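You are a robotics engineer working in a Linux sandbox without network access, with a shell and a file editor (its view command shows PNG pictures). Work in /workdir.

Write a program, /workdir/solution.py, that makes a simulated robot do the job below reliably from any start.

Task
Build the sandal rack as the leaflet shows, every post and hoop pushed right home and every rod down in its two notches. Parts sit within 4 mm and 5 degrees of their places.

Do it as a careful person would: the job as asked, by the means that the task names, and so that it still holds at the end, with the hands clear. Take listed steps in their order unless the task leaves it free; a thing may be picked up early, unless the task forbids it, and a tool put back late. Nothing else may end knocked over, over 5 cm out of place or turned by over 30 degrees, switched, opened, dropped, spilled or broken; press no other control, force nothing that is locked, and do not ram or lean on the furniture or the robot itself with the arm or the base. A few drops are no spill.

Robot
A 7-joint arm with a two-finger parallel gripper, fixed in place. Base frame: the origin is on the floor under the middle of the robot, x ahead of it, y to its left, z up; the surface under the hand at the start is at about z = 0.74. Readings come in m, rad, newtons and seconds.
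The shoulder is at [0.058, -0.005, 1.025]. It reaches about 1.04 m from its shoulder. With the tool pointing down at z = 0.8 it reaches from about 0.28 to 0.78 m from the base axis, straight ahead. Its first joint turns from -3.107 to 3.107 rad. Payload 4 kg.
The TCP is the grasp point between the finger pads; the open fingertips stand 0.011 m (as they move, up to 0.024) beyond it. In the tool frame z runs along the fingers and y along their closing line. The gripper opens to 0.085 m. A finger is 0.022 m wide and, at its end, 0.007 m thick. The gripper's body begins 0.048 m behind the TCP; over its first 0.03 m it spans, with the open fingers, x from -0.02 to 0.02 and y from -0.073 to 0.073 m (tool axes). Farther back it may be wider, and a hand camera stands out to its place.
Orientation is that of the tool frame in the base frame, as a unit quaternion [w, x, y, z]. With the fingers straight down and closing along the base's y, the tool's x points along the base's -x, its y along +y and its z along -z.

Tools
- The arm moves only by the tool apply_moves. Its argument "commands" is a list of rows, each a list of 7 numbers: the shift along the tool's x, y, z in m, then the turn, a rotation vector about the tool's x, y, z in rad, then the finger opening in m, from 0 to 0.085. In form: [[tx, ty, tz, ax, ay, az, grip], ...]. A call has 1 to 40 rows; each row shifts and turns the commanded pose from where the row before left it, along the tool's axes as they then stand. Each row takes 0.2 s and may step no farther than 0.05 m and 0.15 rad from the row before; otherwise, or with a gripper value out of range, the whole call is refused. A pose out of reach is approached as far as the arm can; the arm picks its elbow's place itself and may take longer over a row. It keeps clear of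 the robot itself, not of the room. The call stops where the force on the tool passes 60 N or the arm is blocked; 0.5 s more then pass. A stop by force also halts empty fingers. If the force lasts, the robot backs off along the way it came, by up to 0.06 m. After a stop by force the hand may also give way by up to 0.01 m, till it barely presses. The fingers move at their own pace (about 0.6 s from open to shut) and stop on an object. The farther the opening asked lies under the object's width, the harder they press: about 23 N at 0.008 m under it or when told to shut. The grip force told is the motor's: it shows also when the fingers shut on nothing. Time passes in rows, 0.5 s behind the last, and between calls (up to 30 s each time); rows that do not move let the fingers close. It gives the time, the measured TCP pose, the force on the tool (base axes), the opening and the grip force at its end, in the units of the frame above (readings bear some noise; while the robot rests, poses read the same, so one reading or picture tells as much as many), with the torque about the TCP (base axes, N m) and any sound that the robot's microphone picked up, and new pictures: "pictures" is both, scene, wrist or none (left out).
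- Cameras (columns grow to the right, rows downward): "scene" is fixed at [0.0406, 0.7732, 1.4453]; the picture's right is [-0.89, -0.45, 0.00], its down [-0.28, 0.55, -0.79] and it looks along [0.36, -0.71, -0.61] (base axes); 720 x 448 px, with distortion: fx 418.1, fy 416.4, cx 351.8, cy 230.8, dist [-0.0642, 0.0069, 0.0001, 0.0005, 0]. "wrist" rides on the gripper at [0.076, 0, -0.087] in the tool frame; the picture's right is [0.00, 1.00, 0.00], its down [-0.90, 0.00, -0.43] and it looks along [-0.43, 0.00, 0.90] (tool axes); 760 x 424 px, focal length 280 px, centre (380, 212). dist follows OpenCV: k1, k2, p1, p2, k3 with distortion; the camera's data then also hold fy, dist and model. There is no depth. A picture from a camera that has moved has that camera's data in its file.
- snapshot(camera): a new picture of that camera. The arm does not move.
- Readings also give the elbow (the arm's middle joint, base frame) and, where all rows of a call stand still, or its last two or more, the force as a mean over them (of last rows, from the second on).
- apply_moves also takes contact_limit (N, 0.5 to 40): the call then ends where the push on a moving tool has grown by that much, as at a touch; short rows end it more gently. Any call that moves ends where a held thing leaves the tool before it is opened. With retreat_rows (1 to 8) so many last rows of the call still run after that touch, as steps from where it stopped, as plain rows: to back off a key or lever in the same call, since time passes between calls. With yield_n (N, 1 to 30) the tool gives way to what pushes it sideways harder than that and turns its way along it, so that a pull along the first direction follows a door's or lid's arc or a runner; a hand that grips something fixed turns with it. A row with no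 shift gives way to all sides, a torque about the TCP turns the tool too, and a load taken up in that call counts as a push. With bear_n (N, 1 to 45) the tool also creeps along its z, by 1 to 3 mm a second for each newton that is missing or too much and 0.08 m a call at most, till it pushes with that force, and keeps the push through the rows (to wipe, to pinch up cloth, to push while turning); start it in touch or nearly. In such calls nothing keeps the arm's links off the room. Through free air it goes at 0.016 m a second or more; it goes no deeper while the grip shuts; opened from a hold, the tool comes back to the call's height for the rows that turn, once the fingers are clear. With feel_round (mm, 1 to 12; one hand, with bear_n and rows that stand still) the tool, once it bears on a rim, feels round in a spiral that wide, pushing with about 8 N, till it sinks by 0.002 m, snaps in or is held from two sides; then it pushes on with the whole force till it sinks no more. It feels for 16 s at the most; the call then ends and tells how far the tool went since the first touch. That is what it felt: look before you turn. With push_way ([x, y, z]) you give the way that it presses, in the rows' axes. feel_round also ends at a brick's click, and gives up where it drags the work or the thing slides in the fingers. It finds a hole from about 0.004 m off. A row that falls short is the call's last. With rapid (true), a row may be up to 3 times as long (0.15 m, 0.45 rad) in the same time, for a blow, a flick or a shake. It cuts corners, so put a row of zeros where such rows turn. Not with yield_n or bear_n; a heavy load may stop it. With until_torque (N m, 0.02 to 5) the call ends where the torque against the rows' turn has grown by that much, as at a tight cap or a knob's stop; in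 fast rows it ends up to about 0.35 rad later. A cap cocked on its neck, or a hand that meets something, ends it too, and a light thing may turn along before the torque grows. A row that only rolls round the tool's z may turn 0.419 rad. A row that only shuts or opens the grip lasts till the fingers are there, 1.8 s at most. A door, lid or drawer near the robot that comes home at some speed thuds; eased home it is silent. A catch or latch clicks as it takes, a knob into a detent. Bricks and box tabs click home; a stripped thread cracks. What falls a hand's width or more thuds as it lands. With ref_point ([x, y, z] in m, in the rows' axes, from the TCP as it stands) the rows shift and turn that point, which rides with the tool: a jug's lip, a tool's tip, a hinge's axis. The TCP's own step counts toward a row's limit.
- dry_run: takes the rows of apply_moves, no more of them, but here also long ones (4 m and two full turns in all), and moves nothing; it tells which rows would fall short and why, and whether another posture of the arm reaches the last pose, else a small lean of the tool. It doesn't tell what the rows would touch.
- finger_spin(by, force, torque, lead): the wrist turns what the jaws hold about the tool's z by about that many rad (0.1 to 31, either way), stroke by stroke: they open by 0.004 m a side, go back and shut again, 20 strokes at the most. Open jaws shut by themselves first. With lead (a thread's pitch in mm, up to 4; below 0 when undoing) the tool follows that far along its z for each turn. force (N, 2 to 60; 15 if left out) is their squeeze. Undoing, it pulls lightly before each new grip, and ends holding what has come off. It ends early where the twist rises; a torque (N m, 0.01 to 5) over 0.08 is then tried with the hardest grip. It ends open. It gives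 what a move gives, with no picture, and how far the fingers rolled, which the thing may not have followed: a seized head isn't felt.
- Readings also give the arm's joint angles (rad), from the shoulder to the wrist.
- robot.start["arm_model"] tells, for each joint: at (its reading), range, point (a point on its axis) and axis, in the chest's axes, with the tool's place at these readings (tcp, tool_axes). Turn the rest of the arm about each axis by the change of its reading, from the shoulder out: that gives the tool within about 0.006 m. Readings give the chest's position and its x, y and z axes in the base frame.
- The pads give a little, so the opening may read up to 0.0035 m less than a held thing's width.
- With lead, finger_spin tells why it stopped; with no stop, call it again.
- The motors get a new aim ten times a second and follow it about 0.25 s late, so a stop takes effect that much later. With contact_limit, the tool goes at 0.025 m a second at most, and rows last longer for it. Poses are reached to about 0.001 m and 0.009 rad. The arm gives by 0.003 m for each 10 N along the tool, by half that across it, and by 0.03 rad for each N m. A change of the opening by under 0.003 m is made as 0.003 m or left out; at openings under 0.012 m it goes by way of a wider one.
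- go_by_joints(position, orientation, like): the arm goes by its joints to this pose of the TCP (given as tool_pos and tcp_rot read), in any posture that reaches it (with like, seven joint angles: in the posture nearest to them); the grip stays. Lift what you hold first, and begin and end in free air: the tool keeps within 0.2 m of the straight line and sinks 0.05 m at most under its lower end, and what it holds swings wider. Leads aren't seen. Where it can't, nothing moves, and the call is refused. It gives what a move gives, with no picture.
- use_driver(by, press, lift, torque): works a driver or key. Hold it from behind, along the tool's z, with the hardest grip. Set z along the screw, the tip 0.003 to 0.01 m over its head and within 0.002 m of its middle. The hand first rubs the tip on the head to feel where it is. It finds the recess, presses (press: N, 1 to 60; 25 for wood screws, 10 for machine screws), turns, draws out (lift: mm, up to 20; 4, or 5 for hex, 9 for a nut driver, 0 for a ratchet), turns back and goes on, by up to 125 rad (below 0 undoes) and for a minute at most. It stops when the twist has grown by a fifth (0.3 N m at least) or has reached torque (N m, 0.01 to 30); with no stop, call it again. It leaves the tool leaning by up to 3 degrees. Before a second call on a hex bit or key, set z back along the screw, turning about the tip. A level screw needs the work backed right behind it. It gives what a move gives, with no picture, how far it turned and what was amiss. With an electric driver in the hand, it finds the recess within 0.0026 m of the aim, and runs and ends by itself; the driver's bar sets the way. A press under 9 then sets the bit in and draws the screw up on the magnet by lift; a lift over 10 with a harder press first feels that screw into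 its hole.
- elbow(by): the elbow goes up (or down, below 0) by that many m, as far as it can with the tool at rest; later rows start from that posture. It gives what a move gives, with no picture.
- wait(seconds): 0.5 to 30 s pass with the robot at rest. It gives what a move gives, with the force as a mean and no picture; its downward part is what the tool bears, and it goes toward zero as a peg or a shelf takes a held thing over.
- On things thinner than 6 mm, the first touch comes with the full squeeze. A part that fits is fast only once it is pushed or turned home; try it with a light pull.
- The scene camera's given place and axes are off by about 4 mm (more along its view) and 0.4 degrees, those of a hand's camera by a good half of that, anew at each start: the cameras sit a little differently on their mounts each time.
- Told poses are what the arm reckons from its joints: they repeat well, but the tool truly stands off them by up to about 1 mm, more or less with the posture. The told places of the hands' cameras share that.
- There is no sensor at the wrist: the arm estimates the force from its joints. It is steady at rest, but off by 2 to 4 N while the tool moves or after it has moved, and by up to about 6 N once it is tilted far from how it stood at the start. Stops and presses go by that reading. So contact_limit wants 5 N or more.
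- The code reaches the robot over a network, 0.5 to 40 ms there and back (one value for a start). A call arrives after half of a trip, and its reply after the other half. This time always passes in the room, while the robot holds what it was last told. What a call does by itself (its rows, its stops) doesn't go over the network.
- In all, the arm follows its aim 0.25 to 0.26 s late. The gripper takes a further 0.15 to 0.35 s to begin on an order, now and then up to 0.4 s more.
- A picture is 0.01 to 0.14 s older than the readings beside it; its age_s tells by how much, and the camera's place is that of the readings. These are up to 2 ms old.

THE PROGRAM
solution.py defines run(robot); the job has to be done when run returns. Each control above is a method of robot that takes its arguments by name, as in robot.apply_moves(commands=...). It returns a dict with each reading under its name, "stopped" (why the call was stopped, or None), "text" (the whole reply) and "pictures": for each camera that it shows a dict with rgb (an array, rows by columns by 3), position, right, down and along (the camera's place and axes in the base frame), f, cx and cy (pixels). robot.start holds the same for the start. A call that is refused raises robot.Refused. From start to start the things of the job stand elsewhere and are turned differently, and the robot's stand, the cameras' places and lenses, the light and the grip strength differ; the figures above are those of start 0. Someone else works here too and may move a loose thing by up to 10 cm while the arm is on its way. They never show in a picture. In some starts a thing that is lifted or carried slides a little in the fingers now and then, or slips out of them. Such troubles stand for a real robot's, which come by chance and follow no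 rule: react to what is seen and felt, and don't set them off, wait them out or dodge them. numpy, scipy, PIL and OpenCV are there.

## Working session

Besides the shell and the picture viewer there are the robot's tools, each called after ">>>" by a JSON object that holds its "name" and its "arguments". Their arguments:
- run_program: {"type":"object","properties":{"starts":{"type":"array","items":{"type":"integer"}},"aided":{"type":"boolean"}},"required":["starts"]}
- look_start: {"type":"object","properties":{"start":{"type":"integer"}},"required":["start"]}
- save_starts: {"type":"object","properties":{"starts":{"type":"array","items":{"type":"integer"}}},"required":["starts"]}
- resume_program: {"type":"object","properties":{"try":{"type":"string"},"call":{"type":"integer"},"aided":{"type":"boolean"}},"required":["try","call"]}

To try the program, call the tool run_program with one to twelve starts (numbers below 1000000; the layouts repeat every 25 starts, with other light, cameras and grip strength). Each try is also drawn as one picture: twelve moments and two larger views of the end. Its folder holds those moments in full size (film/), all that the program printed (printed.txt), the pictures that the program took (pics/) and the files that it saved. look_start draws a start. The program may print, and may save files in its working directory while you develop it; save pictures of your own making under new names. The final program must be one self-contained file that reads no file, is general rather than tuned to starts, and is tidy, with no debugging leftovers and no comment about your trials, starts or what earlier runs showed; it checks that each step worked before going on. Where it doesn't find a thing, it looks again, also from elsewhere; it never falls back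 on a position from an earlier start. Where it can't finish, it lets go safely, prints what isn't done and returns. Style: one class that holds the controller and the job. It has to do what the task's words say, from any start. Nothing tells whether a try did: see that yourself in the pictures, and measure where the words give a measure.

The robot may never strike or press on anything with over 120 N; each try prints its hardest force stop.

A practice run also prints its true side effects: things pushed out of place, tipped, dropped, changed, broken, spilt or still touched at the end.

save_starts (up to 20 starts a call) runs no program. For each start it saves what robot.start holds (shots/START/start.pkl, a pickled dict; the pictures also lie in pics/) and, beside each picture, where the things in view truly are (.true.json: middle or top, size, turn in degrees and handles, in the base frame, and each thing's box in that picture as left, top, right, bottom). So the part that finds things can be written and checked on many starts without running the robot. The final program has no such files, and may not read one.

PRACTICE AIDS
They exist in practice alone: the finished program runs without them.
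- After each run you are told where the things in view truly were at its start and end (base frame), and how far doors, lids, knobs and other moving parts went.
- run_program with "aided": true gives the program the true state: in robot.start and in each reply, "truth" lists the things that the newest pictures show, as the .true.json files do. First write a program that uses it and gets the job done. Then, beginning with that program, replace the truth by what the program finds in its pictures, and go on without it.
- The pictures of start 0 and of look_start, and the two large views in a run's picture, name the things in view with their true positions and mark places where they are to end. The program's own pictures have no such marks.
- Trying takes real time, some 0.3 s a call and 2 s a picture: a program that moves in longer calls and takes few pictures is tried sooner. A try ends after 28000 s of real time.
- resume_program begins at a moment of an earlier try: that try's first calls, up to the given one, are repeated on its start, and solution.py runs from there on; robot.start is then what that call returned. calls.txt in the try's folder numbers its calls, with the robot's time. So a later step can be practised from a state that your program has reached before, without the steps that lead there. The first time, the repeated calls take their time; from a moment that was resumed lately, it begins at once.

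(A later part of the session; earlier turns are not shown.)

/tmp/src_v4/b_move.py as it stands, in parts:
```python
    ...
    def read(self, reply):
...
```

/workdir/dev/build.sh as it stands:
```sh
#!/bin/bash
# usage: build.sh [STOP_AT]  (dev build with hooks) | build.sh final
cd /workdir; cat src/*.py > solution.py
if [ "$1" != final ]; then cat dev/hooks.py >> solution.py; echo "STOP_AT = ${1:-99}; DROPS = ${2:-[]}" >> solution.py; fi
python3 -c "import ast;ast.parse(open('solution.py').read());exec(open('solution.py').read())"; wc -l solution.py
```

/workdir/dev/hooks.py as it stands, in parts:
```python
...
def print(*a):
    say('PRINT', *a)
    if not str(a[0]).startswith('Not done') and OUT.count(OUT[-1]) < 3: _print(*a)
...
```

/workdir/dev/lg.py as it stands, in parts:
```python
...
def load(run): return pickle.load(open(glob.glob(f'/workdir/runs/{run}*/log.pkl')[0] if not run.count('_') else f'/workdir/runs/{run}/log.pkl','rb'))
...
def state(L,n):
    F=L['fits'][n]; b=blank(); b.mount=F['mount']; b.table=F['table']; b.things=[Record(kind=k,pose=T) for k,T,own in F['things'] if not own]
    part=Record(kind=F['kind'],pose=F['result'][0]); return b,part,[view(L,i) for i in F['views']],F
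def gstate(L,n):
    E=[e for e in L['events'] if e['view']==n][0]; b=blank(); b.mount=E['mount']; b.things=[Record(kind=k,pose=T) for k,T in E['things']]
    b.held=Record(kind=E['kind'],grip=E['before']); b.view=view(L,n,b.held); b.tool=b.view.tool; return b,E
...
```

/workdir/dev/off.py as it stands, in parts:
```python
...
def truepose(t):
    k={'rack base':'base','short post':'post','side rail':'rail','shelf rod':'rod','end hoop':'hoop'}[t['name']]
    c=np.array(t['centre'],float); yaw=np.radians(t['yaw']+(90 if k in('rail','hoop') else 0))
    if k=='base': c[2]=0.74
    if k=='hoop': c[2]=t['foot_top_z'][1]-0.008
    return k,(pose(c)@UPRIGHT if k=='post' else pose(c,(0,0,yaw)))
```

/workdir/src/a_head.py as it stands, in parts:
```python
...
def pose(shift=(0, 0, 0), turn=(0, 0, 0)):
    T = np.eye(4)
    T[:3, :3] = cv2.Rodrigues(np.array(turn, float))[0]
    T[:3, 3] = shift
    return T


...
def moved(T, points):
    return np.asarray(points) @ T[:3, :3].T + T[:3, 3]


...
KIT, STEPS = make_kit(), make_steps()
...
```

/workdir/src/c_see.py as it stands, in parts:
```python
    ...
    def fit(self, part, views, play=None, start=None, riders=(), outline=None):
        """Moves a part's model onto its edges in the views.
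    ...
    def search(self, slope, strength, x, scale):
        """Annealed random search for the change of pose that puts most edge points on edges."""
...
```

```bash
cd /workdir; for s in 2 13 22; do echo == $s; grep "PRINT S\|plan\|laid\|DROP\|find hoop\|TESTFILL\|SHORT" runs/021_start$s/trace.txt | cut -c1-110 | tail -n +7 | head -34; done
```

```text
== 2
TESTFILL 2
  DROP 0 9 14 [ 537.8 -236.7 1046.1]
PRINT Setback: a hoop slipped out of the fingers.
  find hoop 1 [[563, -291, 748, 0.85, 1744.0]] views 35
    noplan [[563.0, -291.0, 748.0]]
    plan [734.2 351.1 815.3] g 0.7  0.016 cost 2.0 tilt 15 [ 0.1  1.  -1.2]
TESTFILL 3
  DROP 0 29 31 [ 533.9 -236.4 1131.1]
PRINT Setback: a hoop slipped out of the fingers.
  find hoop 2 [[504, -309, 748, 0.84, 1685.0], [599, -340, 748, 0.84, 1607.0]] views 50
    noplan [[504.0, -309.0, 748.0]]
    noplan [[504.0, -309.0, 748.0], [599.0, -340.0, 748.0]]
PRINT Setback: no hoop lies where it can be taken.
    noplan [[504.0, -308.0, 748.0]]
    plan [ 599.1 -339.7  748.3] g 3 RELAY 0.016 cost 27.4 tilt 15 [0.  1.4 0.2]
  laid [644.1  -7.3 749.1] [0.01, -1.0, 0.0] []
    plan [644.1  -7.3 749.1] g 4.6 RELAY 0.016 cost 22.2 tilt 36 [1.3 0.6 0.8]
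  laid [ 652.7 -354.6  810.4] [-0.0, -0.0, 1.0] []
    noplan [[504.0, -308.0, 748.0]]
    plan [ 652.7 -354.6  810.4] g 0.2  0.016 cost 0.6 tilt 12 [ 0.1  0.9 -0.5]
TESTFILL 4
  DROP 0 10 18 [ 526.8 -252.4  986.8]
PRINT Setback: a hoop slipped out of the fingers.
  find hoop 1 [[567, -187, 760, 0.83, 1500.0]] views 95
    plan [ 567.4 -187.   759.5] g 4.6 RELAY 0.016 cost 21.5 tilt 36 [-1.3  0.6 -0.5]
  laid [ 649.1 -347.8  810.4] [0.0, 0.0, 1.0] []
    noplan [[504.0, -308.0, 748.0]]
    plan [ 649.1 -347.8  810.4] g 0.2  0.016 cost 0.7 tilt 12 [ 0.2  1.  -1. ]
TESTFILL 5
== 13
TESTFILL 2
  DROP 0 22 29 [ 460.8 -203.3  985.4]
PRINT Setback: a hoop slipped out of the fingers.
  find hoop 1 [[466, -202, 814, 0.85, 1438.0]] views 33
    plan [ 466.2 -201.6  813.7] g 0  0.016 cost 0.1 tilt 2 [ 0.   0.6 -0.6]
TESTFILL 3
  laid [ 337.1 -285.6  810.3] [-0.0, -0.0, 1.0] []
    plan [ 337.1 -285.6  810.3] g 0  0.016 cost 0.0 tilt 0 [-0.   0.6 -0.3]
TESTFILL 4
  DROP 0 3 16 [ 356.7 -307.   984.1]
PRINT Setback: a hoop slipped out of the fingers.
  find hoop 1 [[357, -292, 811, 0.87, 1369.0]] views 58
    plan [ 357.1 -292.   811. ] g 0  0.016 cost 0.0 tilt 1 [-0.   0.6 -0.3]
TESTFILL 5
== 22
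TESTFILL 2
  DROP 0 21 30 [ 450.5 -223.8  985.2]
PRINT Setback: a hoop slipped out of the fingers.
  find hoop 1 [[460, -219, 813, 0.9, 1594.0]] views 33
    plan [ 460.3 -218.9  813.2] g 0  0.016 cost 0.1 tilt 2 [ 0.   0.7 -0.4]
TESTFILL 3
  DROP 0 22 24 [ 283.5 -207.5  985. ]
PRINT Setback: a hoop slipped out of the fingers.
  find hoop 1 [[287, -208, 810, 0.94, 1290.0]] views 49
    plan [ 286.8 -208.   810.4] g 0  0.016 cost 0.2 tilt 0 [-0.   0.4  0.6]
TESTFILL 4
  DROP 0 24 28 [ 496.7 -239.4 1098.4]
PRINT Setback: a hoop slipped out of the fingers.
  find hoop 1 [[503, -307, 748, 0.83, 1552.0]] views 64
    noplan [[503.0, -307.0, 748.0]]
    plan [635.2 350.8 815.4] g 0  0.016 cost 0.6 tilt 0 [-0.   1.3 -1. ]
TESTFILL 5
```

```bash
cd /workdir/dev; ./build.sh 99 "[[0,1,2,3,99,99],[4,5,13,14,99],[9,10,11,12],[6,7,8,15,16,17],[18,19]]"
```

```text
1417 solution.py
```

>>> {"name": "run_program", "arguments": {"starts": [20,22,24,2,5,8,9,13], "aided": true}}

```text
start 20: the program ran to its end; ended at 1916 s after 552 calls; force stops 0; side effects: none; picture: runs/022_start20/film.png
truly, at the start (base frame, m): rack base middle [0.457, -0.009, 0.755], turned -90.0 degrees; short post middle [0.333, -0.345, 0.806], turned -90.0 degrees; short post middle [0.333, -0.395, 0.806], turned -90.0 degrees; short post middle [0.333, -0.445, 0.806], turned -90.0 degrees; short post middle [0.333, -0.495, 0.806], turned -90.0 degrees; side rail middle [0.622, -0.269, 0.762], turned 111.0 degrees; side rail middle [0.436, -0.345, 0.762], turned -180.0 degrees; shelf rod middle [0.288, 0.336, 0.749], turned -90.0 degrees; shelf rod middle [0.363, 0.39, 0.758], turned -90.0 degrees; shelf rod middle [0.408, 0.39, 0.758], turned -90.0 degrees; short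 post middle [0.387, -0.345, 0.806], turned -90.0 degrees; short post middle [0.387, -0.395, 0.806], turned -90.0 degrees; short post middle [0.387, -0.445, 0.806], turned -90.0 degrees; short post middle [0.387, -0.495, 0.806], turned -90.0 degrees; side rail middle [0.701, -0.416, 0.762], turned 120.0 degrees; side rail middle [0.63, -0.573, 0.762], turned -97.0 degrees
truly, at the end (base frame, m): rack base middle [0.455, -0.01, 0.755], turned -90.0 degrees; short post middle [0.541, -0.17, 0.929], turned -68.0 degrees; side rail middle [0.455, -0.17, 0.867], turned 90.0 degrees; side rail middle [0.456, 0.15, 0.991], turned -90.0 degrees; shelf rod middle [0.456, -0.01, 0.884], turned 90.0 degrees; shelf rod middle [0.406, -0.01, 0.884], turned 90.0 degrees; shelf rod middle [0.506, -0.011, 1.008], turned 90.0 degrees; short post middle [0.54, -0.17, 0.805], turned -61.0 degrees; short post middle [0.541, 0.15, 0.805], turned -22.0 degrees; short post middle [0.541, 0.15, 0.929], turned -45.0 degrees; side rail middle [0.456, -0.17, 0.991], turned 90.0 degrees; side rail middle [0.456, 0.15, 0.867], turned 90.0 degrees; shelf rod middle [0.405, -0.01, 1.008], turned 90.0 degrees; shelf rod middle [0.457, -0.009, 1.008], turned 90.0 degrees; shelf rod middle [0.506, -0.01, 0.884], turned 90.0 degrees; end hoop middle [0.456, -0.17, 1.033], turned -90.0 degrees
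Setback: a post slipped out of the fingers.
Setback: a rail slipped out of the fingers.
Setback: a rod slipped out of the fingers.
Setback: a rod slipped out of the fingers.
Setback: a hoop slipped out of the fingers.
Setback: a hoop slipped out of the fingers.
The rack is built.
filled 20 calls 552 views 295 real 1837 cpu 370 po0.6/1.0 po0.2/0.1 po0.1/0.4 po0.0/0.4 ra0.6/-0.4 ra0.9/0.4 ro2.4/1.6 ro3.5/2.3 ro1.4/4.4 po0.7/1.1 po0.4/0.9 po0.4/0.6 po0.5/-0.1 ra1.0/0.3 ra0.9/0.0 ro1.9/2.2 ro2.7/1.3 ro2.3/0.4[1] ho1.5/-0.7 ho1.1/1.3

start 22: the program ran to its end; ended at 1618 s after 489 calls; force stops 0; side effects: none; picture: runs/022_start22/film.png
truly, at the start (base frame, m): rack base middle [0.489, -0.086, 0.755], turned -84.0 degrees; short post middle [0.283, -0.395, 0.806], turned -90.0 degrees; short post middle [0.283, -0.445, 0.806], turned -90.0 degrees; short post middle [0.283, -0.495, 0.806], turned -90.0 degrees; short post middle [0.283, -0.545, 0.806], turned -90.0 degrees; side rail middle [0.483, -0.345, 0.762], turned -76.0 degrees; side rail middle [0.636, -0.413, 0.762], turned -90.0 degrees; shelf rod middle [0.233, 0.302, 0.749], turned -92.0 degrees; shelf rod middle [0.314, 0.34, 0.758], turned -90.0 degrees; shelf rod middle [0.359, 0.34, 0.758], turned -90.0 degrees; short post middle [0.337, -0.395, 0.806], turned -90.0 degrees; short post middle [0.337, -0.445, 0.806], turned -90.0 degrees; short post middle [0.337, -0.495, 0.806], turned -90.0 degrees; short post middle [0.337, -0.545, 0.806], turned -90.0 degrees; side rail middle [0.499, -0.477, 0.762], turned -85.0 degrees; side rail middle [0.611, -0.617, 0.762], turned 14.0 degrees
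truly, at the end (base frame, m): rack base middle [0.489, -0.086, 0.755], turned -84.0 degrees; short post middle [0.42, -0.254, 0.929], turned -62.0 degrees; short post middle [0.388, 0.065, 0.929], turned -14.0 degrees; short post middle [0.388, 0.064, 0.805], turned 6.0 degrees; short post middle [0.589, -0.237, 0.805], turned -62.0 degrees; side rail middle [0.505, -0.245, 0.867], turned -84.0 degrees; side rail middle [0.505, -0.246, 0.991], turned -84.0 degrees; shelf rod middle [0.439, -0.092, 1.008], turned 96.0 degrees; shelf rod middle [0.488, -0.087, 1.008], turned 96.0 degrees; shelf rod middle [0.539, -0.08, 1.008], turned 96.0 degrees; short post middle [0.589, -0.237, 0.929], turned -62.0 degrees; short post middle [0.558, 0.081, 0.929], turned -62.0 degrees; short post middle [0.557, 0.081, 0.805], turned -39.0 degrees; short post middle [0.42, -0.254, 0.805], turned -63.0 degrees; side rail middle [0.473, 0.073, 0.867], turned -84.0 degrees; side rail middle [0.473, 0.073, 0.991], turned 95.0 degrees
Setback: a post slipped out of the fingers.
Setback: a rod slipped out of the fingers.
Setback: a hoop slipped out of the fingers.
The rack is built.
filled 20 calls 489 views 255 real 1621 cpu 256 po0.1/-0.1 po0.1/0.0 po0.4/0.3 po0.2/-0.4 ra0.4/-0.3 ra0.5/0.3 ro2.0/0.7 ro0.9/-0.6 ro0.7/0.0 po0.4/0.3 po0.8/0.8 po0.1/-0.0 po0.1/0.1 ra0.3/-0.4 ra0.7/0.1 ro1.0/-0.3 ro1.4/0.4 ro1.0/-1.0 ho1.4/2.0 ho1.8/2.0[3]

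start 24: the program ran to its end; ended at 2530 s after 785 calls; force stops 0; side effects: none; picture: runs/022_start24/film.png
truly, at the start (base frame, m): rack base middle [0.498, -0.016, 0.755], turned 91.0 degrees; short post middle [0.333, -0.345, 0.806], turned -90.0 degrees; short post middle [0.333, -0.395, 0.806], turned -90.0 degrees; short post middle [0.333, -0.445, 0.806], turned -90.0 degrees; short post middle [0.333, -0.495, 0.806], turned -90.0 degrees; side rail middle [0.464, -0.279, 0.762], turned 99.0 degrees; side rail middle [0.656, -0.389, 0.762], turned 104.0 degrees; shelf rod middle [0.283, 0.426, 0.749], turned -93.0 degrees; shelf rod middle [0.363, 0.39, 0.758], turned -90.0 degrees; shelf rod middle [0.408, 0.39, 0.758], turned -90.0 degrees; short post middle [0.387, -0.345, 0.806], turned -90.0 degrees; short post middle [0.387, -0.395, 0.806], turned -90.0 degrees; short post middle [0.387, -0.445, 0.806], turned -90.0 degrees; short post middle [0.387, -0.495, 0.806], turned -90.0 degrees; side rail middle [0.661, -0.198, 0.762], turned -171.0 degrees; side rail middle [0.507, -0.528, 0.762], turned 37.0 degrees
truly, at the end (base frame, m): rack base middle [0.497, -0.015, 0.755], turned 91.0 degrees; short post middle [0.41, 0.143, 0.805], turned -21.0 degrees; short post middle [0.414, -0.176, 0.805], turned -21.0 degrees; short post middle [0.41, 0.142, 0.929], turned -53.0 degrees; short post middle [0.414, -0.175, 0.929], turned -31.0 degrees; side rail middle [0.495, 0.144, 0.867], turned 91.0 degrees; side rail middle [0.499, -0.174, 0.991], turned 91.0 degrees; shelf rod middle [0.547, -0.013, 1.008], turned 91.0 degrees; shelf rod middle [0.547, -0.014, 0.884], turned 90.0 degrees; shelf rod middle [0.497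, -0.014, 0.884], turned 91.0 degrees; short post middle [0.58, 0.145, 0.805], turned -38.0 degrees; short post middle [0.584, -0.174, 0.805], turned -67.0 degrees; short post middle [0.58, 0.144, 0.929], turned -52.0 degrees; short post middle [0.584, -0.173, 0.929], turned -67.0 degrees; side rail middle [0.499, -0.174, 0.867], turned -89.0 degrees; side rail middle [0.495, 0.142, 0.991], turned 91.0 degrees
Setback: a post slipped out of the fingers.
Setback: a rod slipped out of the fingers.
Setback: a rod slipped out of the fingers.
Setback: a post slipped out of the fingers.
Setback: a rail slipped out of the fingers.
Setback: a rail slipped out of the fingers.
Setback: a rail sat askew in the fingers.
Setback: a hoop slipped out of the fingers.
Setback: a hoop does not sit right.
Setback: the arm fell short (None).
The rack is built.
filled 20 calls 785 views 413 real 2613 cpu 523 po0.3/1.1 po0.1/0.1 po0.2/0.2 po0.1/-0.5 ra0.2/0.0 ra0.2/0.2 ro0.8/-0.8 ro0.7/0.2 ro1.1/2.9[1] po0.6/0.4 po0.2/0.4 po0.3/0.2 po0.5/0.1 ra0.4/-0.2 ra0.5/0.1[4] ro0.7/0.2[1] ro3.5/1.0 ro6.7/0.6 ho6.4/-0.3 ho0.9/-0.7[3] ho2.5/0.7[10]

start 2: the program ran to its end; ended at 1429 s after 378 calls; force stops 0; side effects: none; picture: runs/022_start2/film.png
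truly, at the start (base frame, m): rack base middle [0.489, -0.085, 0.755], turned -72.0 degrees; short post middle [0.383, -0.395, 0.806], turned -90.0 degrees; short post middle [0.383, -0.445, 0.806], turned -90.0 degrees; short post middle [0.383, -0.495, 0.806], turned -90.0 degrees; short post middle [0.383, -0.545, 0.806], turned -90.0 degrees; side rail middle [0.659, -0.416, 0.762], turned -94.0 degrees; side rail middle [0.704, -0.177, 0.762], turned -180.0 degrees; shelf rod middle [0.32, 0.359, 0.749], turned -92.0 degrees; shelf rod middle [0.413, 0.34, 0.758], turned -90.0 degrees; shelf rod middle [0.458, 0.34, 0.758], turned -90.0 degrees; short post middle [0.437, -0.395, 0.806], turned -90.0 degrees; short post middle [0.437, -0.445, 0.806], turned -90.0 degrees; short post middle [0.437, -0.495, 0.806], turned -90.0 degrees; short post middle [0.437, -0.545, 0.806], turned -90.0 degrees; side rail middle [0.597, -0.495, 0.762], turned -82.0 degrees; side rail middle [0.572, -0.603, 0.762], turned 100.0 degrees
truly, at the end (base frame, m): rack base middle [0.488, -0.083, 0.755], turned -72.0 degrees; short post middle [0.457, -0.262, 0.929], turned -61.0 degrees; short post middle [0.618, -0.209, 0.929], turned -27.0 degrees; short post middle [0.618, -0.209, 0.805], turned -72.0 degrees; short post middle [0.519, 0.096, 0.805], turned -49.0 degrees; side rail middle [0.438, 0.069, 0.867], turned -72.0 degrees; side rail middle [0.538, -0.235, 0.867], turned 108.0 degrees; shelf rod middle [0.487, -0.084, 0.884], turned 108.0 degrees; shelf rod middle [0.441, -0.099, 0.884], turned 108.0 degrees; shelf rod middle [0.458, 0.34, 0.758], turned -90.0 degrees; short post middle [0.519, 0.096, 0.929], turned -147.0 degrees; short post middle [0.357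, 0.043, 0.805], turned -49.0 degrees; short post middle [0.457, -0.262, 0.805], turned -27.0 degrees; short post middle [0.287, -0.381, 0.748], turned -88.0 degrees; side rail middle [0.597, -0.495, 0.762], turned -82.0 degrees; side rail middle [0.572, -0.603, 0.762], turned 100.0 degrees
Setback: a post slipped out of the fingers.
Setback: a post slipped out of the fingers.
Setback: a post is not where it was.
Setback: no post lies where it can be taken.
Setback: no post lies where it can be taken.
filled 12 calls 378 views 230 real 1505 cpu 370 po0.8/0.4 po0.2/-0.5 po0.2/-0.2 po0.1/0.0 ra0.2/-0.3 ra0.3/-0.2 ro1.6/0.6 ro2.1/1.0 ro2.2/0.4 po1.1/0.7 po0.9/-0.4 po0.4/0.3

start 5: the program ran to its end; ended at 2441 s after 712 calls; force stops 1, the hardest at 62 N; side effects: none; picture: runs/022_start5/film.png
truly, at the start (base frame, m): rack base middle [0.42, -0.029, 0.755], turned 13.0 degrees; short post middle [0.283, -0.395, 0.806], turned -90.0 degrees; short post middle [0.283, -0.445, 0.806], turned -90.0 degrees; short post middle [0.283, -0.495, 0.806], turned -90.0 degrees; short post middle [0.283, -0.545, 0.806], turned -90.0 degrees; side rail middle [0.318, -0.628, 0.762], turned 86.0 degrees; side rail middle [0.427, -0.33, 0.762], turned 96.0 degrees; shelf rod middle [0.268, 0.34, 0.758], turned -90.0 degrees; shelf rod middle [0.313, 0.343, 0.758], turned -90.0 degrees; shelf rod middle [0.358, 0.34, 0.758], turned -90.0 degrees; short post middle [0.337, -0.395, 0.806], turned -90.0 degrees; short post middle [0.337, -0.445, 0.806], turned -90.0 degrees; short post middle [0.337, -0.495, 0.806], turned -90.0 degrees; short post middle [0.337, -0.545, 0.806], turned -90.0 degrees; side rail middle [0.494, -0.471, 0.762], turned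 132.0 degrees; side rail middle [0.585, -0.623, 0.762], turned -68.0 degrees
truly, at the end (base frame, m): rack base middle [0.421, -0.028, 0.755], turned 13.0 degrees; short post middle [0.557, 0.091, 0.929], turned 52.0 degrees; short post middle [0.557, 0.091, 0.805], turned 13.0 degrees; short post middle [0.596, -0.075, 0.805], turned -32.0 degrees; side rail middle [0.265, -0.064, 0.991], turned 13.0 degrees; side rail middle [0.265, -0.064, 0.867], turned 13.0 degrees; shelf rod middle [0.41, 0.021, 0.884], turned -167.0 degrees; shelf rod middle [0.42, -0.028, 0.884], turned -167.0 degrees; shelf rod middle [0.431, -0.077, 0.884], turned -167.0 degrees; short post middle [0.595, -0.075, 0.929], turned -78.0 degrees; short post middle [0.284, -0.147, 0.805], turned -78.0 degrees; side rail middle [0.576, 0.008, 0.867], turned 13.0 degrees; side rail middle [0.577, 0.008, 0.991], turned 13.0 degrees; shelf rod middle [0.421, -0.028, 1.008], turned -167.0 degrees; shelf rod middle [0.431, -0.077, 1.008], turned -167.0 degrees; shelf rod middle [0.41, 0.021, 1.008], turned -167.0 degrees
Setback: a rod slipped out of the fingers.
Setback: a post slipped out of the fingers.
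Setback: a rail slipped out of the fingers.
Setback: the arm fell short (stopped in row 6: the force on the tool passed its limit at 62 N (the readings are from after the stop); the commanded pose is now the measured one).
Setback: a rail is not where it was.
Setback: a hoop would not go in.
Setback: a hoop slipped out of the fingers.
The rack is built.
filled 20 calls 712 views 382 real 2586 cpu 523 po0.1/-0.2 po0.2/-0.1 po0.1/-0.1 po0.3/-0.2 ra0.2/-0.2 ra0.2/-0.1 ro2.0/0.9 ro1.1/-0.6 ro1.1/-1.0 po0.2/-0.2 po0.3/-0.0 po0.7/0.8 po0.6/0.0 ra0.5/-0.3 ra0.5/0.4 ro0.7/0.6 ro1.8/0.2 ro0.5/0.4 ho0.9/1.9[14] ho0.2/0.4

start 8: the program ran to its end; ended at 3022 s after 905 calls; force stops 0; side effects: none; picture: runs/022_start8/film.png
truly, at the start (base frame, m): rack base middle [0.468, -0.114, 0.755], turned -87.0 degrees; short post middle [0.283, -0.395, 0.806], turned -90.0 degrees; short post middle [0.283, -0.445, 0.806], turned -90.0 degrees; short post middle [0.283, -0.495, 0.806], turned -90.0 degrees; short post middle [0.283, -0.545, 0.806], turned -90.0 degrees; side rail middle [0.54, -0.343, 0.762], turned -88.0 degrees; side rail middle [0.546, -0.655, 0.762], turned -65.0 degrees; shelf rod middle [0.268, 0.34, 0.758], turned -90.0 degrees; shelf rod middle [0.313, 0.34, 0.758], turned -90.0 degrees; shelf rod middle [0.358, 0.34, 0.758], turned -90.0 degrees; short post middle [0.337, -0.395, 0.806], turned -90.0 degrees; short post middle [0.337, -0.445, 0.806], turned -90.0 degrees; short post middle [0.337, -0.495, 0.806], turned -90.0 degrees; short post middle [0.337, -0.545, 0.806], turned -90.0 degrees; side rail middle [0.547, -0.465, 0.762], turned 99.0 degrees; side rail middle [0.536, -0.547, 0.762], turned -105.0 degrees
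truly, at the end (base frame, m): rack base middle [0.453, -0.14, 0.755], turned -85.0 degrees; short post middle [0.431, -0.401, 0.8], turned 121.0 degrees; short post middle [0.381, -0.308, 0.929], turned -98.0 degrees; short post middle [0.357, 0.012, 0.805], turned -8.0 degrees; short post middle [0.551, -0.293, 0.805], turned -62.0 degrees; side rail middle [0.446, 0.009, 0.857], turned 89.0 degrees; side rail middle [0.546, -0.655, 0.762], turned -65.0 degrees; shelf rod middle [0.457, -0.143, 0.882], turned 93.0 degrees; shelf rod middle [0.507, -0.138, 0.879], turned 93.0 degrees; shelf rod middle [0.407, -0.145, 0.885], turned 93.0 degrees; short post middle [0.55, -0.293, 0.929], turned -85.0 degrees; short post middle [0.525, 0.032, 0.925], turned 114.0 degrees; short post middle [0.524, 0.028, 0.805], turned -32.0 degrees; short post middle [0.381, -0.307, 0.805], turned -62.0 degrees; side rail middle [0.547, -0.465, 0.762], turned 99.0 degrees; side rail middle [0.466, -0.3, 0.867], turned -85.0 degrees
Setback: the fingers did not get round a rail.
Setback: a rail slipped out of the fingers.
Setback: a rod slipped out of the fingers.
Setback: the base is not where it was.
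Setback: a rod does not sit right.
Setback: a rod does not sit right.
Setback: a post slipped out of the fingers.
Setback: a post does not sit right.
Setback: a post sat askew in the fingers.
Setback: a post does not sit right.
Setback: a post slipped out of the fingers.
Setback: no rim was felt under a post.
Setback: no rim was felt under a post.
Not confirmed: a rod of step 4.
Not confirmed: a post of step 5.
filled 12 calls 905 views 470 real 2744 cpu 526 po0.3/0.3 po0.9/1.9 po1.1/1.6 po0.5/0.3 ra0.9/-0.4 ra0.8/0.7 ro1.4/1.4 ro0.3/2.2 ro2.8/7.8 ro2.1/8.1 ro1.8/8.0 po0.2/-0.4 po0.8/-0.0 poinf/inf poinf/inf po7.3/-3.7

start 9: the program ran to its end; ended at 1627 s after 428 calls; force stops 0; side effects: none; picture: runs/022_start9/film.png
truly, at the start (base frame, m): rack base middle [0.484, -0.128, 0.755], turned -90.0 degrees; short post middle [0.283, -0.445, 0.806], turned -90.0 degrees; short post middle [0.283, -0.495, 0.806], turned -90.0 degrees; short post middle [0.283, -0.545, 0.806], turned -90.0 degrees; short post middle [0.283, -0.595, 0.806], turned -90.0 degrees; side rail middle [0.581, -0.379, 0.762], turned -81.0 degrees; side rail middle [0.585, -0.445, 0.762], turned -89.0 degrees; shelf rod middle [0.268, 0.29, 0.758], turned -90.0 degrees; shelf rod middle [0.225, 0.257, 0.749], turned -91.0 degrees; shelf rod middle [0.358, 0.29, 0.758], turned -90.0 degrees; short post middle [0.337, -0.445, 0.806], turned -90.0 degrees; short post middle [0.337, -0.495, 0.806], turned -90.0 degrees; short post middle [0.337, -0.545, 0.806], turned -90.0 degrees; short post middle [0.337, -0.595, 0.806], turned -90.0 degrees; side rail middle [0.565, -0.551, 0.762], turned -75.0 degrees; side rail middle [0.465, -0.673, 0.762], turned 115.0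 degrees
truly, at the end (base frame, m): rack base middle [0.483, -0.128, 0.755], turned -90.0 degrees; short post middle [0.397, -0.288, 0.805], turned -67.0 degrees; short post middle [0.569, 0.032, 0.805], turned -23.0 degrees; short post middle [0.567, -0.289, 0.929], turned -68.0 degrees; short post middle [0.272, -0.58, 0.83], turned -91.0 degrees; side rail middle [0.482, -0.288, 0.867], turned -90.0 degrees; side rail middle [0.484, 0.032, 0.867], turned -90.0 degrees; shelf rod middle [0.533, -0.128, 0.884], turned 90.0 degrees; shelf rod middle [0.433, -0.129, 0.884], turned 90.0 degrees; shelf rod middle [0.483, -0.127, 0.884], turned 90.0 degrees; short post middle [0.567, -0.288, 0.805], turned -67.0 degrees; short post middle [0.399, 0.033, 0.805], turned -57.0 degrees; short post middle [0.397, -0.288, 0.929], turned -46.0 degrees; short post middle [0.569, 0.032, 0.929], turned -22.0 degrees; side rail middle [0.565, -0.551, 0.762], turned -75.0 degrees; side rail middle [0.465, -0.673, 0.762], turned 115.0 degrees
Setback: a post slipped out of the fingers.
Setback: a post slipped out of the fingers.
Setback: a rod slipped out of the fingers.
Setback: a post is not where it was.
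Setback: no post lies where it can be taken.
Setback: no post lies where it can be taken.
filled 12 calls 428 views 265 real 1661 cpu 438 po0.2/-0.2 po0.2/-0.1 po0.2/-0.1 po0.1/-0.1[1] ra0.2/-0.1 ra0.2/-0.4 ro0.5/-1.0 ro1.0/0.2 ro1.3/-1.0 po0.6/-0.7 po0.8/-0.4 po0.6/0.1

start 13: the program ran to its end; ended at 1688 s after 543 calls; force stops 0; side effects: none; picture: runs/022_start13/film.png
truly, at the start (base frame, m): rack base middle [0.502, -0.068, 0.755], turned -87.0 degrees; short post middle [0.333, -0.395, 0.806], turned -90.0 degrees; short post middle [0.333, -0.445, 0.806], turned -90.0 degrees; short post middle [0.333, -0.495, 0.806], turned -90.0 degrees; short post middle [0.333, -0.545, 0.806], turned -90.0 degrees; side rail middle [0.62, -0.322, 0.762], turned -87.0 degrees; side rail middle [0.643, -0.422, 0.762], turned -103.0 degrees; shelf rod middle [0.278, 0.319, 0.749], turned -86.0 degrees; shelf rod middle [0.363, 0.34, 0.758], turned -90.0 degrees; shelf rod middle [0.408, 0.34, 0.758], turned -90.0 degrees; short post middle [0.387, -0.395, 0.806], turned -90.0 degrees; short post middle [0.387, -0.445, 0.806], turned -90.0 degrees; short post middle [0.387, -0.495, 0.806], turned -90.0 degrees; short post middle [0.387, -0.545, 0.806], turned -90.0 degrees; side rail middle [0.722, -0.616, 0.762], turned 108.0 degrees; side rail middle [0.53, -0.513, 0.762], turned -76.0 degrees
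truly, at the end (base frame, m): rack base middle [0.501, -0.068, 0.755], turned -87.0 degrees; short post middle [0.408, 0.088, 0.805], turned -42.0 degrees; short post middle [0.424, -0.232, 0.805], turned -42.0 degrees; short post middle [0.409, 0.088, 0.929], turned -22.0 degrees; short post middle [0.425, -0.232, 0.929], turned -110.0 degrees; side rail middle [0.509, -0.228, 0.867], turned -87.0 degrees; side rail middle [0.493, 0.092, 0.867], turned -87.0 degrees; shelf rod middle [0.502, -0.067, 0.884], turned 93.0 degrees; shelf rod middle [0.451, -0.069, 0.884], turned 93.0 degrees; shelf rod middle [0.501, -0.069, 1.008], turned 93.0 degrees; short post middle [0.578, 0.096, 0.805], turned -65.0 degrees; short post middle [0.594, -0.223, 0.805], turned -65.0 degrees; short post middle [0.594, -0.223, 0.929], turned -19.0 degrees; short post middle [0.578, 0.097, 0.929], turned -19.0 degrees; side rail middle [0.494, 0.092, 0.991], turned -87.0 degrees; side rail middle [0.51, -0.227, 0.991], turned -87.0 degrees
Setback: a rod slipped out of the fingers.
Setback: a post slipped out of the fingers.
Setback: a hoop slipped out of the fingers.
Setback: a hoop would not go in.
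Setback: it found no way there; nothing moved.
Setback: it found no way there; nothing moved.
filled 19 calls 538 views 279 real 1722 cpu 261 po0.2/0.6 po0.6/1.1 po0.7/1.2 po0.1/-0.1 ra0.3/0.2 ra0.4/-0.2 ro1.6/0.4 ro1.0/1.0 ro0.5/3.1 po0.2/-0.0 po0.8/0.8 po0.5/0.7 po0.4/0.3 ra0.3/-0.4 ra0.4/-0.5 ro1.3/0.3 ro1.4/1.4 ro0.9/0.1 ho1.2/-0.4
```

```bash
cd /workdir; for s in 22 5 13; do echo == $s; awk '/^SLOT 18/{p=1} p' runs/022_start$s/trace.txt | grep "SLOT\|plan\|grip v\|peck\|PRINT\|base \[[0-9]*\(, [0-9]*\)\?\]\|laid\|unfold" | cut -c1-140 | head -27; done
```

```text
== 22
SLOT 18 hoop call 366 view 184 t 1154.8
    plan [585.  350.5 816.2] g 0  0.016 cost 1.6 tilt 0 [-0.   1.1 -1. ]
    fit 232 base [187] [0.1, -0.3, -0.0, 0.0, 0.0, 1.3] 0.65 339
    fit 233 base [187, 188] [-0.1, -0.1, -0.0, 0.0, 0.0, 0.3] 0.64 590
    grip v 190 [-0.5, -0.1, 2.3, 3.1, -24.2, 0.0] feet [[-2.1, -0.3, 0.2], [-2.2, -0.3, 4.3]]
  peck [-0. -0. -0.] [-0.3 -4.4] True
    fit 234 base [191, 192] [-0.2, 0.4, -0.0, 0.0, 0.0, -1.4] 0.66 700
SLOT 19 hoop call 383 view 193 t 1210.2
    plan [635.  350.4 816.4] g 0  0.016 cost 0.6 tilt 0 [-0.   1.3 -1. ]
PRINT Setback: a hoop slipped out of the fingers.
SLOT 19 hoop call 403 view 208 t 1289.9
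    plan [560.8 188.2 748. ] g 3.2 RELAY 0.016 cost 24.2 tilt 35 [0.8 0.9 1.1]
    grip v 212 [0.9, 0.0, -3.4, -17.5, -2.7, 3.5] feet [[0.6, 0.1, -5.1], [1.2, -0.0, -2.1]]
  laid [ 542.1 -472.3  750.3] [0.0, 1.0, 0.01] []
SLOT 19 hoop call 423 view 219 t 1406.4
    plan [ 542.1 -472.3  750.3] g 3.6 RELAY 0.016 cost 14.1 tilt 35 [0.9 0.5 1.7]
  laid [ 468.2 -565.8  811.5] [0.0, 0.01, 1.0] []
SLOT 19 hoop call 444 view 229 t 1498.7
    plan [ 468.2 -565.8  811.5] g 0.2  0.016 cost 0.5 tilt 12 [-0.   0.9  0.1]
    fit 264 base [232] [0.2, -0.6, -0.0, 0.0, 0.0, -0.4] 0.71 473
    fit 265 base [232, 233] [-0.0, -0.0, -0.0, 0.0, 0.0, 0.0] 0.72 717
    grip v 234 [2.2, 0.0, 6.8, -0.2, -38.7, 0.5] feet [[0.3, -0.0, 3.0], [-1.2, 0.1, 9.4]]
  peck [-0. -0. -0.] [-2.7 -9. ] False
    grip v 236 [-0.8, -0.0, 2.4, -2.2, 62.6, -0.5] feet [[2.4, 0.1, 8.5], [4.6, 0.1, -1.9]]
    fit 266 base [236] [-0.1, -0.1, -0.0, 0.0, 0.0, 2.7] 0.61 231
    grip v 238 [-2.5, 0.0, 2.1, -3.3, -18.3, -0.7] feet [[-3.4, 0.2, 0.3], [-4.0, 0.2, 3.4]]
  peck [0. 0. 0.] [15.6 14.5] False
== 5
SLOT 18 hoop call 490 view 258 t 1739.3
    plan [585.4 349.8 817. ] g 0  0.016 cost 1.6 tilt 0 [-0.   1.1 -1. ]
    fit 296 base [262] [3.1, 1.0, 0.0, 0.0, 0.0, 0.3] 0.52 158
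    fit 297 base [262, 263] [-2.0, -0.5, 0.0, 0.0, 0.0, -0.1] 0.47 194
  peck [-0. -0. -0.] [18.  17.9] False
    grip v 266 [-0.5, 0.0, 1.2, -10.4, -22.9, -0.1] feet [[-2.1, 0.7, -0.8], [-2.1, 0.7, 3.1]]
    fit 298 base [266] [0.8, -0.3, 0.0, 0.0, 0.0, 1.7] 0.49 127
    grip v 268 [0.6, 0.0, 0.8, 0.3, -58.4, 0.0] feet [[-3.2, -0.0, -4.4], [-3.7, -0.0, 5.5]]
  peck [0. 0. 0.] [17.7  7.2] False
    fit 299 base [269] [-2.2, -1.0, 0.0, 0.0, 0.0, 0.6] 0.55 179
  peck [-2. -0. -0.] [25.8 26.3] False
    fit 300 base [272] [-0.4, -0.4, 0.0, 0.0, 0.0, 0.9] 0.53 163
  peck [2. 0. 0.] [25.8 25.8] False
    fit 301 base [275] [1.0, 1.0, 0.0, 0.0, 0.0, -3.5] 0.49 134
  peck [-0. -2. -0.] [25.1 25.9] False
    fit 302 base [278] [0.4, -0.1, 0.0, 0.0, 0.0, 0.5] 0.52 159
  peck [0. 2. 0.] [24.5 23.7] False
    fit 303 base [281] [-0.8, -0.6, 0.0, 0.0, 0.0, 1.8] 0.54 166
  peck [ -1.4  -0.  -16. ] [24.4 24.9] False
    fit 304 base [284] [-0.7, -0.2, 0.0, 0.0, 0.0, -0.9] 0.58 205
  peck [ 1.4  0.  16. ] [24.3 24.7] False
    grip v 287 [-0.0, -0.0, -3.2, -1.2, 43.6, -0.1] feet [[2.8, 0.1, 0.7], [3.2, 0.1, -6.7]]
    fit 305 base [287] [0.8, 0.4, 0.0, 0.0, 0.0, 0.9] 0.44 83
  peck [-1.4 -0.  16. ] [25.5 24.9] False
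    fit 306 base [290] [0.3, -0.1, 0.0, 0.0, 0.0, -0.5] 0.47 113
  peck [  1.4   0.  -16. ] [25.6 25.6] False
    fit 307 base [293] [-0.3, 0.1, 0.0, 0.0, 0.0, 1.1] 0.53 168
== 13
SLOT 18 hoop call 395 view 202 t 1287.4
    plan [634.1 351.2 816. ] g 0.5  0.016 cost 1.9 tilt 10 [-0.1  1.  -0.9]
    fit 249 base [205] [-0.3, 0.8, 0.0, 0.0, 0.0, 2.3] 0.61 241
    fit 250 base [205, 206] [0.1, -0.5, 0.0, 0.0, 0.0, -0.6] 0.55 362
  peck [-0. -0. -0.] [-1.2 -1.4] True
    fit 251 base [209, 210] [-0.0, -0.3, 0.0, 0.0, 0.0, -0.7] 0.55 410
SLOT 19 hoop call 409 view 211 t 1340.6
    plan [684.  351.4 815.7] g 0.5  0.016 cost 1.2 tilt 10 [-0.1  1.1 -1. ]
PRINT Setback: a hoop slipped out of the fingers.
SLOT 19 hoop call 429 view 226 t 1421.2
    plan [ 498.5   87.2 1022.6] g 3.7  0.016 cost 7.4 tilt 15 [ 0.1  1.7 -0.3]
    grip v 229 [0.0, 0.2, 2.4, 1.4, -42.2, -0.2] feet [[-3.5, 0.1, -0.5], [-2.2, 0.1, 6.5]]
    fit 271 base [229] [-0.1, -0.8, 0.0, 0.0, 0.0, -1.6] 0.62 253
    fit 272 base [229, 230] [-0.0, 1.0, 0.0, 0.0, 0.0, 0.3] 0.61 516
    grip v 232 [0.0, 0.0, 7.5, 14.1, 70.6, -2.9] feet [[6.0, -1.0, 12.5], [3.6, -1.0, 0.8]]
  peck [-0. -0. -0.] [ 4.7 16.4] False
    grip v 233 [2.1, 1.6, 1.3, 0.6, -36.5, -0.1] feet [[-1.0, 1.5, -1.2], [0.3, 1.5, 4.9]]
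    fit 273 base [233] [0.3, 0.6, 0.0, 0.0, 0.0, 0.3] 0.59 188
  peck [0. 0. 0.] [17.8 17. ] False
    grip v 236 [-0.0, 0.0, 5.1, 7.8, 14.1, -1.7] feet [[1.2, -0.6, 6.2], [0.7, -0.6, 3.9]]
    fit 274 base [236] [-0.2, -0.1, 0.0, 0.0, 0.0, -0.6] 0.58 221
    grip v 238 [-0.6, 0.0, -2.6, 6.2, -62.3, -1.2] feet [[-5.8, -0.4, -6.9], [-3.9, -0.4, 3.5]]
  peck [-2. -0. -0.] [20.3 10.9] False
    fit 275 base [239] [-0.1, -0.1, 0.0, 0.0, 0.0, 0.3] 0.58 226
    grip v 241 [0.3, 0.0, 4.7, 9.7, 33.1, -1.7] feet [[3.1, -0.7, 7.2], [2.1, -0.7, 1.6]]
  peck [2. 0. 0.] [ 8.1 13.2] False
    fit 276 base [242] [-0.1, 0.1, 0.0, 0.0, 0.0, -0.3] 0.66 330
```

```bash
cd /workdir/dev; cat > t33.py <<'E'
from lg import *
import re
for run in sys.argv[1:]:
    L=load(run); f=KIT['hoop'].feet; tr=open(f'/workdir/runs/{run}/trace.txt').read()
    for n,F in enumerate(L['fits']):
        if F['kind']!='base' or len(F['views'])!=2: continue
        d=L['views'][F['views'][0]]
        if not d['held'] or d['held'][0]!='hoop': continue
        b,base,V,_=state(L,n); rails=[Record(kind=k,pose=base.pose@T) for k,T in F['riders']]; b.things+=rails+[base]
        r=min(rails,key=lambda r:norm((r.pose-V[1].tool)[:3,3])); holes=np.array([(-.085,0,.022),(.085,0,.022)])
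        o=[]
        for vs in (V[:1],V[1:]):
            m=b.fit(r,vs,(.002,.002,.001,.003,.003,.01)); o.append((((moved(inv(r.pose)@m.pose,holes)-holes)*1e3).ravel()[[0,1,4,2]].round(1).tolist(),round(float(m.share),2),int(m.hits)))
        g,E=gstate(L,F['views'][0]); m=max((g.fit(g.held,[g.view],(0.002,0.0005,0.003,0.01,0.06,0.004),E['after']) for _ in range(3)),key=lambda m:m.evidence)
        ok=re.search(r'peck.*(True|False)',tr[tr.index(f'fit {n} base'):]).group(1)
        print(run[9:],F['views'],ok,*o,'grip',((moved(m.pose,f)-moved(E['after'],f))*1e3).ravel()[[0,1,2,5]].round(1).tolist(),round(m.share,2))
E
python3 t33.py 022_start{20,22,24,5,13} 019_start{7,1,4,15}
```

```text
20 [219, 220] True ([-0.2, 2.2, 1.2, -0.9], 0.61, 165) ([-0.0, 2.4, -0.4, -0.7], 0.47, 85) grip [0.9, -1.7, -0.1, -1.2] 0.84
20 [281, 282] True ([-0.0, -0.2, -0.0, -1.0], 0.63, 151) ([-1.2, 0.9, 0.4, -0.0], 0.52, 62) grip [-0.3, -0.1, -0.7, 0.5] 0.91
22 [187, 188] True ([0.0, 0.3, 0.2, -0.7], 0.66, 149) ([0.0, 0.0, 0.0, 0.0], 0.0, 0) grip [0.5, -0.9, 1.5, -1.1] 0.91
22 [232, 233] False ([0.0, 0.1, 0.1, -0.2], 0.65, 131) ([0.0, -0.0, 0.0, 0.0], 0.0, 0) grip [0.3, -0.3, 4.6, 1.1] 0.85
24 [316, 317] True ([0.1, 3.3, 0.3, -0.5], 0.68, 161) ([-0.1, 0.3, -0.1, 0.1], 0.77, 143) grip [-0.1, -0.6, 1.3, -0.5] 0.87
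24 [333, 334] False ([-0.0, 3.6, 4.3, -0.2], 0.62, 147) ([-0.0, 0.0, 0.0, 0.0], 0.0, 0) grip [0.2, 0.2, -1.3, 0.4] 0.8
24 [369, 370] False ([-0.0, -1.0, -4.8, -0.6], 0.61, 125) ([0.1, -0.1, 0.3, 0.0], 0.39, 35) grip [-0.0, -0.3, 0.3, -0.2] 0.86
5 [262, 263] False ([0.0, 2.2, 2.1, 0.1], 0.66, 150) ([0.0, 0.0, 0.0, 0.0], 0.0, 0) grip [0.2, 0.5, 0.2, -0.1] 0.91
5 [324, 325] True ([-0.1, -0.8, -0.0, -0.4], 0.66, 151) ([0.0, -0.0, 0.0, 0.0], 0.0, 0) grip [0.9, 0.1, 1.1, 0.5] 0.89
5 [368, 369] True ([-0.1, -1.2, -0.3, -0.2], 0.65, 130) ([0.0, -1.3, -0.6, -0.0], 0.39, 35) grip [0.3, -0.2, 2.6, -0.3] 0.86
13 [205, 206] True ([-0.1, 0.7, -0.3, -0.7], 0.64, 180) ([-0.2, 1.9, -1.0, -0.3], 0.44, 80) grip [0.0, -0.4, -1.2, -1.3] 0.87
13 [229, 230] False ([-0.1, -0.4, -1.2, -0.2], 0.72, 96) ([-0.0, 0.8, -0.0, -0.3], 0.74, 150) grip [0.5, -0.5, -0.8, 0.4] 0.65
7 [173, 174] False ([0.0, -3.8, -3.1, -0.1], 0.66, 109) ([-0.0, -3.8, -2.9, -0.3], 0.67, 106) grip [0.1, 0.3, 0.3, 1.1] 0.76
7 [251, 252] False ([0.3, -0.1, 0.2, -0.4], 0.72, 148) ([0.5, -0.2, 0.2, -0.1], 0.68, 128) grip [0.7, 0.3, 0.6, -1.4] 0.6
7 [379, 380] False ([-0.8, 0.3, -0.4, -0.4], 0.76, 113) ([-0.5, 0.2, -0.0, -0.1], 0.71, 94) grip [-1.2, 0.4, 0.2, 2.1] 0.75
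1 [201, 202] True ([-0.0, 0.0, -0.0, 0.0], 0.0, 0) ([-0.0, 0.0, -0.0, 0.0], 0.0, 0) grip [0.4, 0.0, -0.2, -0.9] 0.83
1 [223, 224] True ([0.0, -0.0, 0.0, 0.0], 0.0, 0) ([0.0, -0.0, 0.0, 0.0], 0.0, 0) grip [-0.2, -0.1, -0.8, 0.3] 0.8
1 [233, 234] True ([0.0, -0.0, 0.0, 0.0], 0.0, 0) ([0.0, -0.0, 0.0, 0.0], 0.0, 0) grip [0.1, 0.1, -0.8, 0.8] 0.89
4 [163, 164] True ([-0.1, 0.1, -0.2, 0.0], 0.74, 135) ([-0.0, -0.2, 0.1, -0.1], 0.68, 105) grip [0.6, 0.1, -0.4, -0.2] 0.81
4 [173, 174] True ([0.4, -0.5, 0.3, -0.2], 0.55, 87) ([-0.2, 1.2, 2.4, -0.2], 0.46, 80) grip [0.4, -1.2, 0.3, -0.8] 0.71
15 [164, 165] True ([-0.2, -0.2, -1.0, -0.2], 0.69, 124) ([-0.2, 1.2, -0.7, -0.3], 0.49, 89) grip [0.3, -0.8, -0.0, 1.3] 0.81
15 [174, 175] True ([-0.0, 0.2, 0.3, -0.2], 0.79, 147) ([-0.1, 0.7, -0.0, -0.5], 0.64, 114) grip [0.5, -0.0, -0.5, 1.6] 0.77
```

```bash
cd /workdir/dev; cat > t34.py <<'E'
"""true offsets (mm, base frame x) of fitted rails/upper posts/hoops over time"""
from lg import *
for run in sys.argv[1:]:
    L=load(run); last={}; out=[]; B=None
    for i,d in enumerate(L['views']):
        T=d['truth'] or []
        bb=[t for t in T if t['name']=='rack base']
        if not bb: continue
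        B=truepose(bb[0])[1]
        for t in T:
            p=moved(inv(B),t['centre'])*1e3
            if t['name'] in('side rail','end hoop') and abs(abs(p[0])-160)<9 and abs(p[1])<9 and min(abs(p[2]-np.array((127,251,293))))<3:
                k=('+' if p[0]>0 else '-')+str(int(p[2]//100+(p[2]>280))); v=round(abs(p[0])-160)
                if abs(v-last.get(k,99))>=2: last[k]=v; out.append(f'v{i}:{k}={v}')
    print(run,*out)
E
python3 t34.py 022_start{20,22,24,5,13} 019_start{7,1,4,15,0,11,19}
```

```text
022_start20 v47:+1=0 v57:-1=1 v132:+2=2 v134:+2=0 v158:-2=0
022_start22 v47:+1=1 v57:-1=0 v133:+2=1 v143:-2=0
022_start24 v63:-1=0 v73:+1=1 v129:+1=-1 v209:-2=1 v260:+2=1 v277:-2=-5 v277:+2=-3 v338:-2=-3 v401:-2=-1
022_start5 v48:-1=-2 v58:+1=2 v59:-1=0 v60:+1=-1 v149:-2=-2 v151:-2=0 v223:+2=1 v232:+2=-2 v239:-2=-4 v265:-2=-2 v265:+2=-4 v273:+2=-1 v285:+2=1 v287:+2=-1 v291:+2=2 v294:+2=-3 v297:+2=3 v300:-2=0 v300:+2=-1
022_start13 v47:+1=0 v57:-1=1 v158:+2=0 v177:-2=0 v207:+2=-2 v247:+2=0
019_start7 v47:-1=1 v57:+1=0 v117:-1=-1 v117:-2=-2 v119:-2=0 v136:+2=0 v151:-2=-2 v151:+2=-2 v175:-2=1 v176:+1=-2 v176:+2=-4 v177:-2=-1 v177:+2=-1 v188:-2=1 v194:-1=1 v202:+1=0 v212:-2=3 v219:-2=1 v224:+2=1 v225:+2=-1 v226:-2=3 v227:-2=1 v308:+2=1
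019_start1 v48:+1=0 v58:-1=0 v136:+2=1 v155:-2=0
019_start4 v47:-1=0 v57:+1=-1 v116:-2=0 v126:+2=0
019_start15 v48:+1=1 v58:-1=1 v60:-1=-1 v74:+1=-1 v117:+2=1 v136:-2=-1 v176:+1=1
019_start0 v85:+1=0 v95:-1=0 v287:+2=1 v305:-2=0
019_start11 v51:-1=2 v53:-1=0 v61:+1=-1 v167:-2=2 v190:+2=-1
019_start19 v48:+1=1 v58:-1=1 v136:+2=1 v146:-2=0
```

```bash
cd /workdir/dev; cat > ev.py <<'E'
"""true end errors (mm, base frame) from the last pictures' truth"""
from lg import *
NAME={'short post':'post','side rail':'rail','shelf rod':'rod','end hoop':'hoop'}
SL=[(k,p[:3,3]*1e3-(0,0,30*(k=='hoop'))) for k,_,ps in STEPS for p in ps]
def judge(lists):
    B=truepose([t for T in lists for t in T if t['name']=='rack base'][-1])[1]
    for it in range(2):
        got={}
        for T in lists:
            for t in T:
                p=moved(inv(B),t['centre'])*1e3
                for i,(k,q) in enumerate(SL):
                    if NAME.get(t['name'])==k and norm(p-q)<20: got[i]=p-q
        low=[i for i in got if i<4]
        if low and not it: B=B@pose(turn=np.mean([np.cross(SL[i][1],got[i])[2]/181**2 for i in low])*Z)
    return got
if __name__=='__main__':
  for run in sys.argv[1:]:
    got=judge([d['truth'] or [] for d in load(run)['views'][-8:]])
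    print(run,len(got),*[f'{k}:'+','.join(f'{got[i][np.argmax(abs(got[i]))]:.0f}'+' yz'[np.argmax(abs(got[i]))].strip() for i in sorted(got) if SL[i][0]==k) for k in('rail','rod','hoop')],'post',round(max(norm(got[i]) for i in got if SL[i][0]=='post'),1))
E
python3 ev.py 022_start{20,22,24,5} 019_start{1,4,15,0,11,19}
```

```text
022_start20 15 rail:1y,0y,1y,1y rod:1y,1y,1y hoop: post 1.4
022_start22 15 rail:0,-0,0,1 rod:1,-1y,-1 hoop: post 0.9
022_start24 15 rail:1,-1,1,-3 rod:0,1,1 hoop: post 2.0
022_start5 15 rail:0y,-1,0y,-0y rod:-1,-1,0 hoop: post 1.2
019_start1 15 rail:1y,0y,1y,0y rod:1,1,0y hoop: post 1.0
019_start4 15 rail:-0,0,-1y,-1y rod:1,-1,-1y hoop: post 1.0
019_start15 15 rail:1,0,1,1 rod:1y,1,2 hoop: post 1.3
019_start0 15 rail:-0,1y,1y,1y rod:-2,1y,1y hoop: post 1.5
019_start11 15 rail:-1,-1,-1,-1 rod:-2,1,-1 hoop: post 1.2
019_start19 17 rail:0y,1y,0y,1y rod:-0y,-0,1,1y,1y hoop: post 1.1
```

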